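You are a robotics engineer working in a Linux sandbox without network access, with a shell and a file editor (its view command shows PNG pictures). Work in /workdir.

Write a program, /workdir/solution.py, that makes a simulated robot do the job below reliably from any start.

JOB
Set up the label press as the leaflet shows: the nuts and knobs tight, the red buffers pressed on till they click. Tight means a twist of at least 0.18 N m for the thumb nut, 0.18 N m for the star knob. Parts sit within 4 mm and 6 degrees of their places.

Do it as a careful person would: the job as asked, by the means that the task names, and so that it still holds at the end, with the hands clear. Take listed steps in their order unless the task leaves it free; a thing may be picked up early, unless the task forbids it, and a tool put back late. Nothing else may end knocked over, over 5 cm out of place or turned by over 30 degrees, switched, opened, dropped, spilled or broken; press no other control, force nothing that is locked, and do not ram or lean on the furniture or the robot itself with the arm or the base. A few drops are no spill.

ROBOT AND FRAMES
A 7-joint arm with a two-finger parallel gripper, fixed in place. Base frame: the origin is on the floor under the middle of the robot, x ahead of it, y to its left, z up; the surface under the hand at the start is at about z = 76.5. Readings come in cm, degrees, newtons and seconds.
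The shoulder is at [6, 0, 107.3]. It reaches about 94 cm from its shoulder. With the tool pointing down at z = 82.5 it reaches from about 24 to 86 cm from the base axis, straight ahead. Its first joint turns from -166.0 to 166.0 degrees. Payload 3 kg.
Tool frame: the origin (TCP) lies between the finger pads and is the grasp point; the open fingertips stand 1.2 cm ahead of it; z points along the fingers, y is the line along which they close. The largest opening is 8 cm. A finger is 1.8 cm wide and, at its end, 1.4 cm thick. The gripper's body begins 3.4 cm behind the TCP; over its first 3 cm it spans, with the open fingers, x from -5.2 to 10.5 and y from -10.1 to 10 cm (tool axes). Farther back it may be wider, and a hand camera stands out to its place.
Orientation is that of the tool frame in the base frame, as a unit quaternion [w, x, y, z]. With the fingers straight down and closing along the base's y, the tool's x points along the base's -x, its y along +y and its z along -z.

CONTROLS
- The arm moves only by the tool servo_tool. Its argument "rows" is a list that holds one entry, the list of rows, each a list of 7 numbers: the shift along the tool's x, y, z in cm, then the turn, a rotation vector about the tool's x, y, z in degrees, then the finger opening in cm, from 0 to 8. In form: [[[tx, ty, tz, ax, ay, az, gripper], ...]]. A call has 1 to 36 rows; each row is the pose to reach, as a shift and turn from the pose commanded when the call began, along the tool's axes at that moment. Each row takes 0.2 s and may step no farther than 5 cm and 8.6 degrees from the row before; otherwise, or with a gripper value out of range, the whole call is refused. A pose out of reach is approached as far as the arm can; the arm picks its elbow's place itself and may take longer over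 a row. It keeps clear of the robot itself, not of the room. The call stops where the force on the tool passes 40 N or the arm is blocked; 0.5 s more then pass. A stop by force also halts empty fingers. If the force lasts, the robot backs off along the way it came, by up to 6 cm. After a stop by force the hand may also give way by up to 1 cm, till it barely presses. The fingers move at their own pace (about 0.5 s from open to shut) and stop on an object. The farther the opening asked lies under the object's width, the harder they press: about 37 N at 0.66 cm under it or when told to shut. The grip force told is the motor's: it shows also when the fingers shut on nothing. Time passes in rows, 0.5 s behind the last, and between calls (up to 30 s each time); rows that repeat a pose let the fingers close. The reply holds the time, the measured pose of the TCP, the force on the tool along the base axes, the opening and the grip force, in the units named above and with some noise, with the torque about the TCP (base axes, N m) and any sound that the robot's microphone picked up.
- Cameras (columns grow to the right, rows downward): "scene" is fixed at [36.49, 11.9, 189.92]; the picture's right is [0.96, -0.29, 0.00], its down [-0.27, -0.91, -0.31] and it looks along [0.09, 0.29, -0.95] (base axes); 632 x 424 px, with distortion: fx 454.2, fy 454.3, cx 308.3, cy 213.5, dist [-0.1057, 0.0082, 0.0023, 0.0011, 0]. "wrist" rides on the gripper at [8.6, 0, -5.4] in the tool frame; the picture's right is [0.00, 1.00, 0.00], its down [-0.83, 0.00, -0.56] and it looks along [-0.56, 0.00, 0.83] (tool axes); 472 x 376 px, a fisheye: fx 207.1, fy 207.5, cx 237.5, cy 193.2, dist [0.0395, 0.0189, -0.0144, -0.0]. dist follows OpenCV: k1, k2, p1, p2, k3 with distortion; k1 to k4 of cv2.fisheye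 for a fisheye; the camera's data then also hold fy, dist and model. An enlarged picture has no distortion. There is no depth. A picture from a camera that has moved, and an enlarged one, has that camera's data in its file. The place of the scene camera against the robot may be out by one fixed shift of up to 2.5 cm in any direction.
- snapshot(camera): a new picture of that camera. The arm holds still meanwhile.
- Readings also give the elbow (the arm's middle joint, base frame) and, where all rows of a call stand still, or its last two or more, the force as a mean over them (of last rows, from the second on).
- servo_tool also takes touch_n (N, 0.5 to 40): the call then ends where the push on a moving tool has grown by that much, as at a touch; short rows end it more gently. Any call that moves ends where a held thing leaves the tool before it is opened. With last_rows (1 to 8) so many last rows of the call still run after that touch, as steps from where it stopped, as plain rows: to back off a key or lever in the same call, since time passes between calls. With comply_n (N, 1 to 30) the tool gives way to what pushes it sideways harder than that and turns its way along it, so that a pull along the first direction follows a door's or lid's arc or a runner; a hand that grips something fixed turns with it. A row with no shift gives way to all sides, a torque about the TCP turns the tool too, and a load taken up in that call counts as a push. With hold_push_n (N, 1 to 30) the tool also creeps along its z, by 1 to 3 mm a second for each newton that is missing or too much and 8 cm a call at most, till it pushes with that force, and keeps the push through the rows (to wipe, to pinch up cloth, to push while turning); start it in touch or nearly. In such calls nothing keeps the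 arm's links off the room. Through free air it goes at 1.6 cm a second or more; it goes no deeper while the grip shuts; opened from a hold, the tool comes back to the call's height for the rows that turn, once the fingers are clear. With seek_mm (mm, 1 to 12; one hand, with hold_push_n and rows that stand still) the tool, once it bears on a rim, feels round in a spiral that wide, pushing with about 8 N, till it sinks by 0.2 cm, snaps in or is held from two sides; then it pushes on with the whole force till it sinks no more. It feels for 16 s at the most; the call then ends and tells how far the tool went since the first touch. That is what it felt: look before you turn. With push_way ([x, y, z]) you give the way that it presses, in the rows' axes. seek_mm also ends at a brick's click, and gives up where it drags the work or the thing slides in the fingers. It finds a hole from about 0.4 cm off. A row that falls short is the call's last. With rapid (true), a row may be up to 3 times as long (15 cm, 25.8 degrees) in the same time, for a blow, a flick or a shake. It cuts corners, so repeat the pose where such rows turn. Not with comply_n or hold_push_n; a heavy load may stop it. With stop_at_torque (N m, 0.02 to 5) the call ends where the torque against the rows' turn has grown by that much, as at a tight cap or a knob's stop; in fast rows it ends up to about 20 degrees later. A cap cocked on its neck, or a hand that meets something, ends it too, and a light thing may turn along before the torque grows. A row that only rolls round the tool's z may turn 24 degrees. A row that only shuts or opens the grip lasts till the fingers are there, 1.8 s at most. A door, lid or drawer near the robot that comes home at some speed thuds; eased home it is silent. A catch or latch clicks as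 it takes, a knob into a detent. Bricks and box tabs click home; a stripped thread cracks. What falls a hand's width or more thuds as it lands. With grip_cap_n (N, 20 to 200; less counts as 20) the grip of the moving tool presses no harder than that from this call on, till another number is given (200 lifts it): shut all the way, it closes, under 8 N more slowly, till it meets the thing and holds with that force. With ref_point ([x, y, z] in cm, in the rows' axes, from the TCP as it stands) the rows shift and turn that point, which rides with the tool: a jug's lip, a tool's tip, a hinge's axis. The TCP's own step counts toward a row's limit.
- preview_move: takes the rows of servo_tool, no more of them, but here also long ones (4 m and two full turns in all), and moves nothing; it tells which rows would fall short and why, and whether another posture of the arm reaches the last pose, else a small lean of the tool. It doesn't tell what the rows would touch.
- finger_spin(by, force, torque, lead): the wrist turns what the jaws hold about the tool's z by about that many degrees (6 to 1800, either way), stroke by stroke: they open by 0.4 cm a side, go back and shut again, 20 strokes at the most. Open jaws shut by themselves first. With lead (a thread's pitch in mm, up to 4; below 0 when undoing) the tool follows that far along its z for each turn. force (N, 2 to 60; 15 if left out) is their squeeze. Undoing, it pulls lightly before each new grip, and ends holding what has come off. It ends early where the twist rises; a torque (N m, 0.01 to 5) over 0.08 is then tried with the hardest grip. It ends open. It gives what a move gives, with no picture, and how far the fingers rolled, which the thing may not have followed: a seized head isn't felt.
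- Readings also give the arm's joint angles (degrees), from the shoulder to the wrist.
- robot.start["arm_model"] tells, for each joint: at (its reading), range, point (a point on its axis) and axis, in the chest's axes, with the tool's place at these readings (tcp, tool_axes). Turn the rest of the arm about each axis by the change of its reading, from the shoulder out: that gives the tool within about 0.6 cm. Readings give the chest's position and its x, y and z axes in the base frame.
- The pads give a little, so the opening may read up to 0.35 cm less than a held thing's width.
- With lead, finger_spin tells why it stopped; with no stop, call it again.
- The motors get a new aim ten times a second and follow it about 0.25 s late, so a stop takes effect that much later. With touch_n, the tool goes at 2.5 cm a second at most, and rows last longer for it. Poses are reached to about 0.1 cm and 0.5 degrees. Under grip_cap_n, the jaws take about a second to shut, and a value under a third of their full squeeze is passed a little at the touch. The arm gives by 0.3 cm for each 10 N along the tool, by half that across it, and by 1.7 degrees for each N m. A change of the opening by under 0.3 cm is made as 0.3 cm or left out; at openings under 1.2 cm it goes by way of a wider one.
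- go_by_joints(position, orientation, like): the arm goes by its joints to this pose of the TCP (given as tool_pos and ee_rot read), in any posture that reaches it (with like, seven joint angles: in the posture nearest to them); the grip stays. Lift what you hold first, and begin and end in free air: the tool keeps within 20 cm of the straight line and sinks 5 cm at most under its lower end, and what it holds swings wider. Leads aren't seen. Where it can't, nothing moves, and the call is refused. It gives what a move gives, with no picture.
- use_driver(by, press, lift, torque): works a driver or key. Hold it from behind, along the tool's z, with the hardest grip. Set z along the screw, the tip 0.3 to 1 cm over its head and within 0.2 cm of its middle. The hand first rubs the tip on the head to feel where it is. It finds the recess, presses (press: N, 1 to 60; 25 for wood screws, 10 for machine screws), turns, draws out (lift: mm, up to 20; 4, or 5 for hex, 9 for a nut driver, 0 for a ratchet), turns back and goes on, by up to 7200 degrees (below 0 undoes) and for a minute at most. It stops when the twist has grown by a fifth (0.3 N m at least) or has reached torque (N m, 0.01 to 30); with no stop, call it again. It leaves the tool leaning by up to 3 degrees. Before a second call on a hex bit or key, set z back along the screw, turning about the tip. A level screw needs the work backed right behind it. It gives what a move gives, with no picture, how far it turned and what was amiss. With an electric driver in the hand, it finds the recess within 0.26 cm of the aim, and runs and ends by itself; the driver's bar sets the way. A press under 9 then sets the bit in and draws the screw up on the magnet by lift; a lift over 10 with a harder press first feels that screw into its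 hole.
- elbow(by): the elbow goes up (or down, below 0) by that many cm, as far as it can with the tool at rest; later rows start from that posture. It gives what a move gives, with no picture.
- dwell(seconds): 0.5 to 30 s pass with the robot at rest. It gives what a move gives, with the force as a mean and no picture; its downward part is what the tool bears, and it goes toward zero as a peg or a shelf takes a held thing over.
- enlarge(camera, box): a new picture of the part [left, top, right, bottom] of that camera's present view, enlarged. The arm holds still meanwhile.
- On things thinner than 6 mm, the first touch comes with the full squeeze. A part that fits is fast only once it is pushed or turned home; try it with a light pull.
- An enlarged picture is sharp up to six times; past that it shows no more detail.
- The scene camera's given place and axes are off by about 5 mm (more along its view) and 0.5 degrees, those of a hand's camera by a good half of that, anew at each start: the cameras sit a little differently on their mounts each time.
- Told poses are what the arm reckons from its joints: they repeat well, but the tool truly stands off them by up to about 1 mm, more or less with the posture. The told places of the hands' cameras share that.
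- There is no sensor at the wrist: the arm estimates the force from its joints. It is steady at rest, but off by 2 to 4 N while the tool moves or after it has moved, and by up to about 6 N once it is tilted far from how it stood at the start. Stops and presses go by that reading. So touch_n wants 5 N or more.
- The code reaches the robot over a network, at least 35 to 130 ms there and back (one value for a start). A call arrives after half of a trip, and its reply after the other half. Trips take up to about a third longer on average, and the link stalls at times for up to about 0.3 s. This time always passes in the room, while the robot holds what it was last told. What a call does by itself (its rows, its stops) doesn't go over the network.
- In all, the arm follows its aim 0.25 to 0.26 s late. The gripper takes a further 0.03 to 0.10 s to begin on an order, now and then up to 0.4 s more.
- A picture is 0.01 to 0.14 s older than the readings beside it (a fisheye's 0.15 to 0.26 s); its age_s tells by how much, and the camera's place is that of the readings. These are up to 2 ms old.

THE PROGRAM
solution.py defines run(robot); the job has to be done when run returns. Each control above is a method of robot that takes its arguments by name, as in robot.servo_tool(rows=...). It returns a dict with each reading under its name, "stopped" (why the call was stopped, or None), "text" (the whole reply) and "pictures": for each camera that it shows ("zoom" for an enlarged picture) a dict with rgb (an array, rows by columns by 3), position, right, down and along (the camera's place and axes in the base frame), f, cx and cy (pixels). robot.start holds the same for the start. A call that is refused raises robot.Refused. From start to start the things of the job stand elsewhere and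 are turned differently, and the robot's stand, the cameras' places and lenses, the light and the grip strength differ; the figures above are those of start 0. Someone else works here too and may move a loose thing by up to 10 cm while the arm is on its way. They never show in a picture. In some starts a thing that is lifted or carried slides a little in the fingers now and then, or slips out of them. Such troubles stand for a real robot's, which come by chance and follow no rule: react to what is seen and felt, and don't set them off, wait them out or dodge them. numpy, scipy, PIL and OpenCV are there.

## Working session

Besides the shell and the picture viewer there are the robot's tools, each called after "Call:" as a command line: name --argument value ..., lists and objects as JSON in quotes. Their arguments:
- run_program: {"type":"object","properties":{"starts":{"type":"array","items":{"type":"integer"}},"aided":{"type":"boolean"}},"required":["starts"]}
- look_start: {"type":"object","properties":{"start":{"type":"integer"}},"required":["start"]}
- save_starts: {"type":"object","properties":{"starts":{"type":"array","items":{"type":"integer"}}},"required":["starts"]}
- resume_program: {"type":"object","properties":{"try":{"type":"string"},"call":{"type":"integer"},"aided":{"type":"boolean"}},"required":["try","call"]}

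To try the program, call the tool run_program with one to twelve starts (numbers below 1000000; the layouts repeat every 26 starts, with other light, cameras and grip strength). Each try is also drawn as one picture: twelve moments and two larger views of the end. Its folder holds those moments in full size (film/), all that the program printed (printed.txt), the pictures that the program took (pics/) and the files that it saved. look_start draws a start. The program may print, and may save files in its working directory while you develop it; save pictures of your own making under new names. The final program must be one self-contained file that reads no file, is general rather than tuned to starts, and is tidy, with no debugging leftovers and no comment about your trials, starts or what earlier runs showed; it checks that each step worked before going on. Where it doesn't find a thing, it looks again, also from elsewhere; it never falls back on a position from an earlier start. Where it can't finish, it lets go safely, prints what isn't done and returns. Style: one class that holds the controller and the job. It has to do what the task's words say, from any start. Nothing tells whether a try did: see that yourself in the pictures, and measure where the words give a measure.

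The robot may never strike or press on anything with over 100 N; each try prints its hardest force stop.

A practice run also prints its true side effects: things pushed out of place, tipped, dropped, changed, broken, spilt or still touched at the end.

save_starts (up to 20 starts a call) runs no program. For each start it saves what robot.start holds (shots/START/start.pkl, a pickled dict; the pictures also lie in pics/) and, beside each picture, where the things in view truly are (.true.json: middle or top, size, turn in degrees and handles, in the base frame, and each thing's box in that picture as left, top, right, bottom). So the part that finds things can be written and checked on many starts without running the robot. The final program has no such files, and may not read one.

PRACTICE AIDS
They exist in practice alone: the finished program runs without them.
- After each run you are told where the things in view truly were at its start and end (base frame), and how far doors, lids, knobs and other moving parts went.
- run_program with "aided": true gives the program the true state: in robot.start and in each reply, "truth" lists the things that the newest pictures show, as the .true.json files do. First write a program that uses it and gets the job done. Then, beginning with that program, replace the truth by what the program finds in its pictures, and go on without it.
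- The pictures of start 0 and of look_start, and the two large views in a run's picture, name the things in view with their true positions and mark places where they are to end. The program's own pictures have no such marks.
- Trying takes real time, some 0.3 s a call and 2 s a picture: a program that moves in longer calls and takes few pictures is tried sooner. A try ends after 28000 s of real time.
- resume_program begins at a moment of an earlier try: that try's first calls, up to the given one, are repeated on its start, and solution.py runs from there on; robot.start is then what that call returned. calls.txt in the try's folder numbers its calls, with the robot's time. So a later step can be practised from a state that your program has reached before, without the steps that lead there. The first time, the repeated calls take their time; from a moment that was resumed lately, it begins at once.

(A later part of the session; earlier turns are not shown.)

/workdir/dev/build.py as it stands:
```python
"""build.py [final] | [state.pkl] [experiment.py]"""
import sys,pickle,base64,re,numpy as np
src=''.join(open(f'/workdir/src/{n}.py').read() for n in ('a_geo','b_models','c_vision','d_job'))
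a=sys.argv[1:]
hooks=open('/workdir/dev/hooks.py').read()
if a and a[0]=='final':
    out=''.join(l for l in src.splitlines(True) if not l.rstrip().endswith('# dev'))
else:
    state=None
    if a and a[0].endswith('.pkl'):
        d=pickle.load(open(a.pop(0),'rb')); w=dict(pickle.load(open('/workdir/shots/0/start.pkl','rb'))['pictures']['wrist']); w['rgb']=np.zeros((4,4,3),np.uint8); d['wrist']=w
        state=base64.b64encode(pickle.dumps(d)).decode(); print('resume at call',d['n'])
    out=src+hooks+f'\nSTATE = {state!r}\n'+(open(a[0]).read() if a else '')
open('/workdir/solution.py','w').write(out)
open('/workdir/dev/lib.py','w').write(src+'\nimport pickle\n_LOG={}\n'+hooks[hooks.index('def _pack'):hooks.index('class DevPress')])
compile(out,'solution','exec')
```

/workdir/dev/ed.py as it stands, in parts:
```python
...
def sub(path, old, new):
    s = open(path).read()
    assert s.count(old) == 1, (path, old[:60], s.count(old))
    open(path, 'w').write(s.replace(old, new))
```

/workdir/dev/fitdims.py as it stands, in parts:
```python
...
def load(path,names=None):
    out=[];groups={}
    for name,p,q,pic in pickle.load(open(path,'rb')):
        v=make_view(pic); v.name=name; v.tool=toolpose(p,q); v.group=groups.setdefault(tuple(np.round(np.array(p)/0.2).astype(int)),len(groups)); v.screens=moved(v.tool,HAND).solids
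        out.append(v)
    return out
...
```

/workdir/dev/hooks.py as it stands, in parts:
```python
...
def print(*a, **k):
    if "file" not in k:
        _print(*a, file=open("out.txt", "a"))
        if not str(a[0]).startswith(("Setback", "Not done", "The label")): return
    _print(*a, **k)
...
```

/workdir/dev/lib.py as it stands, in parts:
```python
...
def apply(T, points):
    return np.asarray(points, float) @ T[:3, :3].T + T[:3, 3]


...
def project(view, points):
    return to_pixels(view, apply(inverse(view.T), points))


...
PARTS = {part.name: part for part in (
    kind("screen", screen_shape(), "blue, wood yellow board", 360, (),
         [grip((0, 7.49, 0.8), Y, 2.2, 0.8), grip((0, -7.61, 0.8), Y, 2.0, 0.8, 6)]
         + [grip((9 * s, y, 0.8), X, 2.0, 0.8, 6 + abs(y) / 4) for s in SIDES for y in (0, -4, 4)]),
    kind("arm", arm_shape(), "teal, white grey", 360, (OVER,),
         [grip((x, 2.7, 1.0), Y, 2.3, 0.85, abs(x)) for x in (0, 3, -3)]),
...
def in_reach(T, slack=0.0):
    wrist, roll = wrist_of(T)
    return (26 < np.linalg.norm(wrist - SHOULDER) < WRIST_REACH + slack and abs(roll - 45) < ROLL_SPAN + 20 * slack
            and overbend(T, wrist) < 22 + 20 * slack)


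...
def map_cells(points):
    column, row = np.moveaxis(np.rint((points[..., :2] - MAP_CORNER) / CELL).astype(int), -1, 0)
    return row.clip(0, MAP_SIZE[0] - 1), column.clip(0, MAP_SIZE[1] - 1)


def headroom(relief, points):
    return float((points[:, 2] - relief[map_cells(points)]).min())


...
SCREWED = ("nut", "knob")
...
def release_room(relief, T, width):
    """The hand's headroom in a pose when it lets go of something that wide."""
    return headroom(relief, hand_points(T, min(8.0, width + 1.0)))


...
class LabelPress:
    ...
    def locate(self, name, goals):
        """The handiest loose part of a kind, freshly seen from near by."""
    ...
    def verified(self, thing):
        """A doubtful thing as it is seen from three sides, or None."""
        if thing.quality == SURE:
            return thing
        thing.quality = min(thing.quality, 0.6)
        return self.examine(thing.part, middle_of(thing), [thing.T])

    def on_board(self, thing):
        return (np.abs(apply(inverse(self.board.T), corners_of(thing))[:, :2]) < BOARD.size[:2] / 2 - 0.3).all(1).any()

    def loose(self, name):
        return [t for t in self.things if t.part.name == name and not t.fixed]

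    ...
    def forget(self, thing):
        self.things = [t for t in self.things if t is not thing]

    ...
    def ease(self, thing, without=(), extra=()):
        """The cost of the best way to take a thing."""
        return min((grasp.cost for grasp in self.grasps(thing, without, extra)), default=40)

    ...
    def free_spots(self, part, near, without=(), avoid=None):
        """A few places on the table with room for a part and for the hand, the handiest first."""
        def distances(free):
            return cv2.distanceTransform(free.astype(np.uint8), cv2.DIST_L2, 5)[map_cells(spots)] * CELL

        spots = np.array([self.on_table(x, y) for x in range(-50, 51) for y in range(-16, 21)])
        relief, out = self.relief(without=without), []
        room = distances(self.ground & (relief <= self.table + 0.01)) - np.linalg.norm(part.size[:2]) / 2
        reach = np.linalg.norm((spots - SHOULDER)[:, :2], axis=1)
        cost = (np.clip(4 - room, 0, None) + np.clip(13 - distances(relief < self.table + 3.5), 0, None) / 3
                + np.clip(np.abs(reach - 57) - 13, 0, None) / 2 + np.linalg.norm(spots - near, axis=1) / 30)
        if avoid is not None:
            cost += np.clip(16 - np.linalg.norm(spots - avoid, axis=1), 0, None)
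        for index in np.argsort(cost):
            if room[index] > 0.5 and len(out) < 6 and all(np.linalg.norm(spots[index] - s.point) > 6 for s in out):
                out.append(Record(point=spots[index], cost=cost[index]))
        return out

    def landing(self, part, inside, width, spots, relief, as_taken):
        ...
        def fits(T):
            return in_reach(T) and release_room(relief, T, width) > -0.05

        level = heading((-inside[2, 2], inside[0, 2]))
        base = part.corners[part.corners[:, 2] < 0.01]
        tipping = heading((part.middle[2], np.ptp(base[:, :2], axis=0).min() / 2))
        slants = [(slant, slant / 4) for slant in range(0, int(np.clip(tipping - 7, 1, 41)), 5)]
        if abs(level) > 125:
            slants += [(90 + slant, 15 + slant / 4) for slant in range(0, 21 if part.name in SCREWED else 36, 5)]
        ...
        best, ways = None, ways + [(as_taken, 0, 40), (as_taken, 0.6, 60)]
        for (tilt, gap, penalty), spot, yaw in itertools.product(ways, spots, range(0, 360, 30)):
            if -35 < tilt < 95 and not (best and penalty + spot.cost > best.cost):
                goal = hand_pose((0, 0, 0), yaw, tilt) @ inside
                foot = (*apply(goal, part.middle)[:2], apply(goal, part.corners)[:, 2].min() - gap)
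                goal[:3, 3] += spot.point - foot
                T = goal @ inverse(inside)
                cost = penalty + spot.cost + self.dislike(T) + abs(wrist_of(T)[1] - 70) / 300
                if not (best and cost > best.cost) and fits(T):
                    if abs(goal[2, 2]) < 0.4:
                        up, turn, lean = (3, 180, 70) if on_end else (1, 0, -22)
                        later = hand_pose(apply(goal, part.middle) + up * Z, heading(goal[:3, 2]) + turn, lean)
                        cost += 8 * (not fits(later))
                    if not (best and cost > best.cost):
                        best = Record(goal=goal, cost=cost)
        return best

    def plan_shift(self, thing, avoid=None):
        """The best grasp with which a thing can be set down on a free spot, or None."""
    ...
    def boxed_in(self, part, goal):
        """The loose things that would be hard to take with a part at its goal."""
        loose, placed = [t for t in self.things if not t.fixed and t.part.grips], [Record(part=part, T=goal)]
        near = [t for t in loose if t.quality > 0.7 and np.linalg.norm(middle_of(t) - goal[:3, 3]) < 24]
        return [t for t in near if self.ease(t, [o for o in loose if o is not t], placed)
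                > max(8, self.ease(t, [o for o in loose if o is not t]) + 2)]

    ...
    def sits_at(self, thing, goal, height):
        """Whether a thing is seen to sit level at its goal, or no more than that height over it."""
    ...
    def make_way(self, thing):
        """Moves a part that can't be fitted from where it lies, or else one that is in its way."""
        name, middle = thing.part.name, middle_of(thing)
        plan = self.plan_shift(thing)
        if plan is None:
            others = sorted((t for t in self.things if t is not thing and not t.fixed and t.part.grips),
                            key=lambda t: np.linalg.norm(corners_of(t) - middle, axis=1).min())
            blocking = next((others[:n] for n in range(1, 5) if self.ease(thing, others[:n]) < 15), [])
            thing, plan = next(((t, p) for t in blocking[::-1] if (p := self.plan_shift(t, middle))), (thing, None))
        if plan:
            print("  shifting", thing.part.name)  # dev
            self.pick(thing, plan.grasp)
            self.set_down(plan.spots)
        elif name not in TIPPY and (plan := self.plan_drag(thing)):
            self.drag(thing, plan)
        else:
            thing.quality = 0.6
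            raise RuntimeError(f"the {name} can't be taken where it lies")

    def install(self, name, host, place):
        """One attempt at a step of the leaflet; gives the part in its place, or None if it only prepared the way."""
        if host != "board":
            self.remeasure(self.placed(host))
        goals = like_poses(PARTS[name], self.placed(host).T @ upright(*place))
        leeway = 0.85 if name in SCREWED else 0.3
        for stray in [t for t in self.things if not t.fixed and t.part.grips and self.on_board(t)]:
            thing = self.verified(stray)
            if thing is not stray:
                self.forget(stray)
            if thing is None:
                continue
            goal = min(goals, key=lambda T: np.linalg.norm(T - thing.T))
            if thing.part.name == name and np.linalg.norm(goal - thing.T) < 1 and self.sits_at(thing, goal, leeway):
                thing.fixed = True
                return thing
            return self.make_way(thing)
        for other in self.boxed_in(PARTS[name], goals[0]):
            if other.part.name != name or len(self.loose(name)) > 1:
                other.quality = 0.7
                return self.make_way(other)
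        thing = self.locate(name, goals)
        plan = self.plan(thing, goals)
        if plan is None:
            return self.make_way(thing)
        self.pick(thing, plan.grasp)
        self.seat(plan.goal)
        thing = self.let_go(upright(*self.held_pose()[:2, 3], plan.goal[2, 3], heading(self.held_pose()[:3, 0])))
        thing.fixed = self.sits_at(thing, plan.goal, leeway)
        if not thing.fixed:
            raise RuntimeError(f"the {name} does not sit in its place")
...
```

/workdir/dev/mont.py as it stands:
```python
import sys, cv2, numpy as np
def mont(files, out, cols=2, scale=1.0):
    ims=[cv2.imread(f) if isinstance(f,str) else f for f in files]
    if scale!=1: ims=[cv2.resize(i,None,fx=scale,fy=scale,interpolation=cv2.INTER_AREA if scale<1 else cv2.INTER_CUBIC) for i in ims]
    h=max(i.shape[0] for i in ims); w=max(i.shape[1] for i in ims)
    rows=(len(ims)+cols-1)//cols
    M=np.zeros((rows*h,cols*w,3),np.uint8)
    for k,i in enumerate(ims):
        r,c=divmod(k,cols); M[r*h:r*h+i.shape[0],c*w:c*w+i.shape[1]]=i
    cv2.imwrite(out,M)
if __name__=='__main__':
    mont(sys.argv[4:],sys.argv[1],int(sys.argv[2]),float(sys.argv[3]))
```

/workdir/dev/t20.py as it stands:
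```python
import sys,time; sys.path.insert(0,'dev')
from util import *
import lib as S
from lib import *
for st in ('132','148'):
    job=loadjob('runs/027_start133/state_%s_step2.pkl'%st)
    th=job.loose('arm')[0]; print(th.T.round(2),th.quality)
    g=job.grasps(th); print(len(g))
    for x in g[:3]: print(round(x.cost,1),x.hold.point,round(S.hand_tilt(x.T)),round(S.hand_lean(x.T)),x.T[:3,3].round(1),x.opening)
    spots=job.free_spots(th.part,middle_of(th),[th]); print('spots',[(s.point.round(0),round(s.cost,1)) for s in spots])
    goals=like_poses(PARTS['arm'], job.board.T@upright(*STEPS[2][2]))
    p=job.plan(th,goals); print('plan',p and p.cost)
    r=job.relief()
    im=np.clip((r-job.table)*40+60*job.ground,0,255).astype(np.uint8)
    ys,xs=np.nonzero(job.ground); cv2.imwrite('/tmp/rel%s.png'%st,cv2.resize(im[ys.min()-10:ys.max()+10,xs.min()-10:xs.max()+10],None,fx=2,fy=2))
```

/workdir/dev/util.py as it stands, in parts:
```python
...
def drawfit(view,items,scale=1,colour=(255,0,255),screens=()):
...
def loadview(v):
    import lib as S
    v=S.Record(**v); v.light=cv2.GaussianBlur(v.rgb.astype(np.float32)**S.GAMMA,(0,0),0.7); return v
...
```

View /tmp/rel132.png

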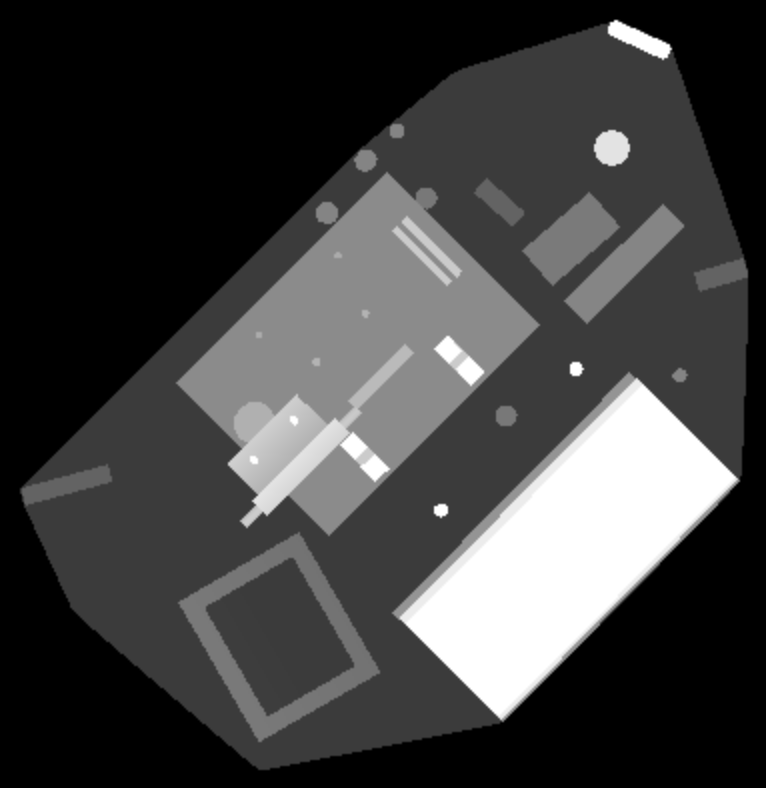

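```bash
cd /workdir; export OMP_NUM_THREADS=1 OPENBLAS_NUM_THREADS=1; mkdir -p src_bak_027; cp src/*.py src_bak_027/; cat > /tmp/e1.py <<'EOF'
import sys; sys.path.insert(0,'dev')
from ed import *
sub(J,'''        leeway = 0.85 if name in SCREWED else 0.3
        for stray in [t for t in self.things if not t.fixed and t.part.grips and self.on_board(t)]:
            thing = self.verified(stray)
            if thing is not stray:
                self.forget(stray)
            if thing is None:
                continue
            goal = min(goals, key=lambda T: np.linalg.norm(T - thing.T))
            if thing.part.name == name and np.linalg.norm(goal - thing.T) < 1 and self.sits_at(thing, goal, leeway):
                thing.fixed = True
                return thing
            return self.make_way(thing)
        for other in self.boxed_in(PARTS[name], goals[0]):
            if other.part.name != name or len(self.loose(name)) > 1:
                other.quality = 0.7
                return self.make_way(other)
        thing = self.locate(name, goals)
''','''        leeway = 0.85 if name in SCREWED else 0.3
        thing = self.find_stray(name)
        if thing is None:
            for other in self.boxed_in(PARTS[name], goals[0]):
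                if other.part.name != name or len(self.loose(name)) > 1:
                    other.quality = 0.7
                    return self.make_way(other)
            thing = self.locate(name, goals)
        elif thing.part.name != name:
            return self.make_way(thing)
        goal = min(goals, key=lambda T: np.linalg.norm(T - thing.T))
        if np.linalg.norm(goal - thing.T) < 1 and self.sits_at(thing, goal, leeway):
            thing.fixed = True
            return thing
''')
sub(J,'''    def on_board(self, thing):
''','''    def find_stray(self, name):
        """A loose part that lies on the board, or None; those of the named kind come last."""
        strays = [t for t in self.things if not t.fixed and t.part.grips and self.on_board(t)]
        for stray in sorted(strays, key=lambda t: t.part.name == name):
            thing = self.verified(stray)
            if thing is not stray:
                self.forget(stray)
            if thing:
                return thing
        return None

    def on_board(self, thing):
''')
sub(J,'''        plan = self.plan_shift(thing)
        if plan is None:
            others =''','''        plan = self.plan_shift(thing)
        if plan is None and self.ease(thing) > 8:
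            others =''')
sub(J,'''            blocking = next((others[:n] for n in range(1, 5) if self.ease(thing, others[:n]) < 15), [])
''','''            wanted = min(15, self.ease(thing) - 1)
            blocking = next((others[:n] for n in range(1, 5) if self.ease(thing, others[:n]) < wanted), [])
''')
sub(J,'''        room = distances(self.ground & (relief <= self.table + 0.01)) - np.linalg.norm(part.size[:2]) / 2
''','''        room = distances(self.ground & (relief <= self.table + 0.01))
        wanted, least = np.linalg.norm(part.size[:2]) / 2 + 4, part.size[:2].min() / 2 + 0.5
''')
sub(J,'''        cost = (np.clip(4 - room, 0, None) +''','''        cost = (np.clip(wanted - room, 0, None) +''')
sub(J,'''            if room[index] > 0.5 and len(out)''','''            if room[index] > least and len(out)''')
sub(J,'''            return in_reach(T) and release_room(relief, T, width) > -0.05

''','''            return in_reach(T) and release_room(relief, T, width) > -0.05

        def lies_clear(T):
            on_table = self.ground[map_cells(apply(T, (part.corners + part.middle) / 2))].all()
            return on_table and headroom(relief, apply(T, part.points)) > -0.05

''')
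sub(J,'''                if not (best and cost > best.cost) and fits(T):
                    if abs''','''                if not (best and cost > best.cost) and fits(T) and lies_clear(goal):
                    if abs''')
EOF
python3 /tmp/e1.py && python3 dev/build.py && cat >> dev/t20.py <<'EOF'
    t=time.time(); p=job.plan_shift(th); print('shift',p and p.cost,time.time()-t)
    th=job.loose('screen')[0]
    t=time.time(); p=job.plan_shift(th); print('shift screen',p and p.cost,time.time()-t)
EOF
python3 dev/t20.py; cat dev/ed.py; ls runs/027_start131/ | grep -E "examine|state_[6-9]"; grep -n -A40 "CHAOS drop knob" runs/027_start131/out.txt | cut -c1-200 | head -70
```

```text
[[ 0.71  0.7   0.1  25.46]
 [-0.71  0.7   0.09 53.77]
 [-0.   -0.14  0.99 77.06]
 [ 0.    0.    0.    1.  ]] 2.0
34
1.6 [0.  2.7 1. ] 0 8 [27.5 55.7 78.7] 4.3563465923062274
1.8 [0.  2.7 1. ] 0 8 [27.5 55.7 79. ] 4.3563465923062274
2.2 [0.  2.7 1. ] -10 13 [27.5 55.7 78.8] 4.3563465923062274
spots [(array([13., 61., 74.]), np.float64(5.6)), (array([ 6., 66., 74.]), np.float64(6.6)), (array([11., 54., 74.]), np.float64(8.0)), (array([19., 61., 74.]), np.float64(8.9)), (array([52., 13., 74.]), np.float64(9.2)), (array([12., 67., 74.]), np.float64(10.6))]
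plan 1.6289309254452655
shift 7.184185451362389 0.22405457496643066
shift screen 10.29043735657122 0.38675808906555176
[[ 0.71  0.7   0.1  25.46]
 [-0.71  0.7   0.09 53.77]
 [-0.   -0.14  0.99 77.06]
 [ 0.    0.    0.    1.  ]] 2.0
34
1.6 [0.  2.7 1. ] 0 8 [27.5 55.7 78.7] 4.3563465923062274
1.8 [0.  2.7 1. ] 0 8 [27.5 55.7 79. ] 4.3563465923062274
2.2 [0.  2.7 1. ] -10 13 [27.5 55.7 78.8] 4.3563465923062274
spots [(array([13., 61., 74.]), np.float64(5.0)), (array([ 7., 66., 74.]), np.float64(6.2)), (array([11., 55., 74.]), np.float64(7.7)), (array([20., 62., 74.]), np.float64(8.6)), (array([52., 13., 74.]), np.float64(9.2)), (array([ 1., 64., 74.]), np.float64(10.0))]
plan 1.6289309254452655
shift 6.577824678301111 0.1485433578491211
shift screen 7.819222367857629 0.13322234153747559
V, J, M, G, H = 'src/c_vision.py', 'src/d_job.py', 'src/b_models.py', 'src/a_geo.py', 'dev/hooks.py'
def sub(path, old, new):
    s = open(path).read()
    assert s.count(old) == 1, (path, old[:60], s.count(old))
    open(path, 'w').write(s.replace(old, new))
f1029_examine.pkl
f1029_examine_knob.jpg
f1040_examine.pkl
f1040_examine_knob.jpg
f1053_examine.pkl
f1053_examine_knob.jpg
f1066_examine.pkl
f1066_examine_knob.jpg
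f1093_examine.pkl
f1093_examine_knob.jpg
f1102_examine.pkl
f1102_examine_knob.jpg
f1113_examine.pkl
f1113_examine_knob.jpg
f1150_examine.pkl
f1150_examine_knob.jpg
f1161_examine.pkl
f1161_examine_knob.jpg
f1174_examine.pkl
f1174_examine_knob.jpg
f1204_examine.pkl
f1204_examine_knob.jpg
f1215_examine.pkl
f1215_examine_knob.jpg
f1228_examine.pkl
f1228_examine_knob.jpg
f1241_examine.pkl
f1241_examine_knob.jpg
f1274_examine.pkl
f1274_examine_knob.jpg
f1285_examine.pkl
f1285_examine_knob.jpg
f1298_examine.pkl
f1298_examine_knob.jpg
f1331_examine.pkl
f1331_examine_knob.jpg
f1340_examine.pkl
f1340_examine_knob.jpg
f1353_examine.pkl
f1353_examine_knob.jpg
f1383_examine.pkl
f1383_examine_knob.jpg
f1394_examine.pkl
f1394_examine_knob.jpg
f1407_examine.pkl
f1407_examine_knob.jpg
f1420_examine.pkl
f1420_examine_knob.jpg
f1452_examine.pkl
f1452_examine_knob.jpg
f1463_examine.pkl
f1463_examine_knob.jpg
f1476_examine.pkl
f1476_examine_knob.jpg
f1509_examine.pkl
f1509_examine_knob.jpg
f1518_examine.pkl
f1518_examine_knob.jpg
f1529_examine.pkl
f1529_examine_knob.jpg
f1556_examine.pkl
f1556_examine_knob.jpg
f1565_examine.pkl
f1565_examine_knob.jpg
f1578_examine.pkl
f1578_examine_knob.jpg
f1591_examine.pkl
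f1591_examine_knob.jpg
f1624_examine.pkl
f1624_examine_knob.jpg
f1635_examine.pkl
f1635_examine_knob.jpg
f1648_examine.pkl
f1648_examine_knob.jpg
f1681_examine.pkl
f1681_examine_knob.jpg
f1690_examine.pkl
f1690_examine_knob.jpg
f1703_examine.pkl
f1703_examine_knob.jpg
f1733_examine.pkl
f1733_examine_knob.jpg
f1744_examine.pkl
f1744_examine_knob.jpg
f177_examine.pkl
f177_examine_arm.jpg
f718_examine.pkl
f718_examine_knob.jpg
f751_examine.pkl
f751_examine_knob.jpg
f762_examine.pkl
f762_examine_knob.jpg
f775_examine.pkl
f775_examine_knob.jpg
f808_examine.pkl
f808_examine_knob.jpg
f817_examine.pkl
f817_examine_knob.jpg
f828_examine.pkl
f828_examine_knob.jpg
f855_examine.pkl
f855_examine_knob.jpg
f864_examine.pkl
f864_examine_knob.jpg
f875_examine.pkl
f875_examine_knob.jpg
f888_examine.pkl
f888_examine_knob.jpg
f920_examine.pkl
f920_examine_knob.jpg
f931_examine.pkl
f931_examine_knob.jpg
f944_examine.pkl
f944_examine_knob.jpg
f977_examine.pkl
f977_examine_knob.jpg
f986_examine.pkl
f986_examine_knob.jpg
f999_examine.pkl
f999_examine_knob.jpg
state_603_step14.pkl
state_635_tighten14.pkl
state_684_step15.pkl
state_704_recover.pkl
state_775_step15.pkl
state_875_recover.pkl
state_944_step15.pkl
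220:CHAOS drop knob board [ 6.8 -4.   8.9]
221-Setback: CHAOS slip
222-  examined knob support 0.41 merit 0.38 [35.2 35.4 80.4] tilt 53
223-     truth []
224-   straightened [0.6, -33.4, 0.4, 149.1, 0.3, 64.0, 0.4] None
225-   straightened [0.4, -33.2, 0.7, 149.0, 0.2, 64.3, 0.8] None
226-  examined knob support 0.34 merit 0.23 [40.4 43.  83.4] tilt 57
227-     truth []
228-   straightened [0.3, -33.2, 0.6, 149.0, 0.6, 64.3, 0.3] None
229-  examined knob support 0.44 merit 0.41 [35.5 35.1 80.4] tilt 70
230-     truth []
231-   straightened [0.4, -33.1, 0.5, 148.9, 0.4, 64.4, 0.7] None
232-   straightened [0.0, -33.0, 0.9, 148.9, 0.5, 64.2, 0.4] None
233-  examined knob support 0.29 merit 0.29 [16.2 30.6 75.6] tilt 95
234-     truth []
235-STEP 15 knob t 1659.8 call 775 cpu 228
236-  remeasured support 0.78 [ 0.   -0.02 -0.01 -0.05  0.   -0.02]
237-  examined knob support 0.36 merit 0.24 [40.5 43.1 83.4] tilt 6
238-     truth []
239-  examined knob support 0.59 merit 0.49 [35.3 34.8 79.8] tilt 91
240-     truth []
241-   straightened [0.5, -33.1, 0.5, 148.9, 0.3, 64.3, 0.8] None
242-  examined knob support 0.29 merit 0.29 [17.  29.9 75.7] tilt 95
243-     truth []
244-  examined knob support 0.34 merit 0.24 [40.5 43.  83.4] tilt 6
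245-     truth []
246-  examined knob support 0.59 merit 0.45 [35.3 34.8 79.8] tilt 92
247-     truth []
248-   straightened [0.6, -33.3, 0.4, 149.1, 0.4, 64.1, 0.7] None
249-  examined knob support 0.28 merit 0.28 [17.  29.9 75.7] tilt 95
250-     truth []
251-Setback: no loose knob was found
252-  examined knob support 0.36 merit 0.33 [34.8 35.1 79.9] tilt 60
253-     truth []
254-   straightened [0.3, -33.4, 0.7, 149.1, 0.4, 64.0, 0.6] None
255-   straightened [0.6, -33.3, 0.3, 149.0, 0.3, 64.1, 0.7] None
256-  examined knob support 0.36 merit 0.24 [40.7 43.2 83.9] tilt 6
257-     truth []
258-   straightened [0.1, -33.3, 0.7, 149.0, 0.4, 64.4, 0.4] None
259-  examined knob support 0.32 merit 0.30 [35.4 35.1 80. ] tilt 110
260-     truth []
```

```bash
cd /workdir; export OMP_NUM_THREADS=1 OPENBLAS_NUM_THREADS=1; ls dev/; cat > dev/t21.py <<'EOF'
import sys,time; sys.path.insert(0,'dev')
from util import *
import lib as S
from lib import *
rows=[]
for n in ('718','762','817'):
    d=pickle.load(open('runs/027_start131/f%s_examine.pkl'%n,'rb'))
    views=[loadview(v) for v in d['views']]; out=d['out']
    T=pickle.load(open('runs/027_start131/f817_examine.pkl','rb'))['out'].T
    row=[]
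    for v in views:
        c=project(v,apply(T,PARTS['knob'].middle)); x,y=c.round().astype(int)
        im=drawfit(v,[(PARTS['knob'].shape,T)],5)
        raw=cv2.resize(np.ascontiguousarray(v.rgb[:,:,::-1]),None,fx=5,fy=5,interpolation=cv2.INTER_CUBIC)
        for i in (raw,im):
            row.append(cv2.getRectSubPix(i,(300,300),(float(c[0]*5),float(c[1]*5))))
        print(n,v.rgb.shape,v.f,np.linalg.norm(v.T[:3,3]-T[:3,3]).round(1),c.round())
    rows.append(np.hstack(row))
cv2.imwrite('/tmp/k.png',np.vstack(rows))
EOF
python3 dev/t21.py
```

```text
base.py
board0.pkl
build.py
collect.py
colours.pkl
colours.py
d_job_v1.py
e1.py
e2.py
e3.py
e4.py
ed.py
fit_board.py
fit_board2.py
fit_parts.py
fitdims.py
geo.py
hooks.py
ims.pkl
lib.py
m1.png
m2.png
m3.png
m4.png
maps.py
mont.py
pick.py
show.py
t1.py
t10.py
t11.py
t12.py
t13.py
t14.py
t15.py
t16.py
t17.py
t18.py
t19.py
t2.py
t20.py
t3.py
t4.py
t5.py
t6.py
t7.py
t8.py
t9.py
testplan.py
testrec.py
util.py
view0.py
x1.py
x10.py
x2.py
x3.py
x4.py
x5.py
x6.py
x7.py
x8.py
x9.py
718 (472, 472, 3) [311.5 311.5] 21.9 [262. 299.]
718 (472, 472, 3) [311.5 311.5] 21.6 [252. 254.]
718 (472, 472, 3) [311.5 311.5] 22.2 [236. 317.]
762 (472, 472, 3) [311.5 311.5] 19.9 [319. 119.]
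762 (472, 472, 3) [311.5 311.5] 25.7 [387. 225.]
762 (472, 472, 3) [311.5 311.5] 26.9 [334. 357.]
817 (472, 472, 3) [311.5 311.5] 20.0 [263. 395.]
817 (472, 472, 3) [311.5 311.5] 24.4 [389. 263.]
817 (472, 472, 3) [311.5 311.5] 27.0 [335. 358.]
```

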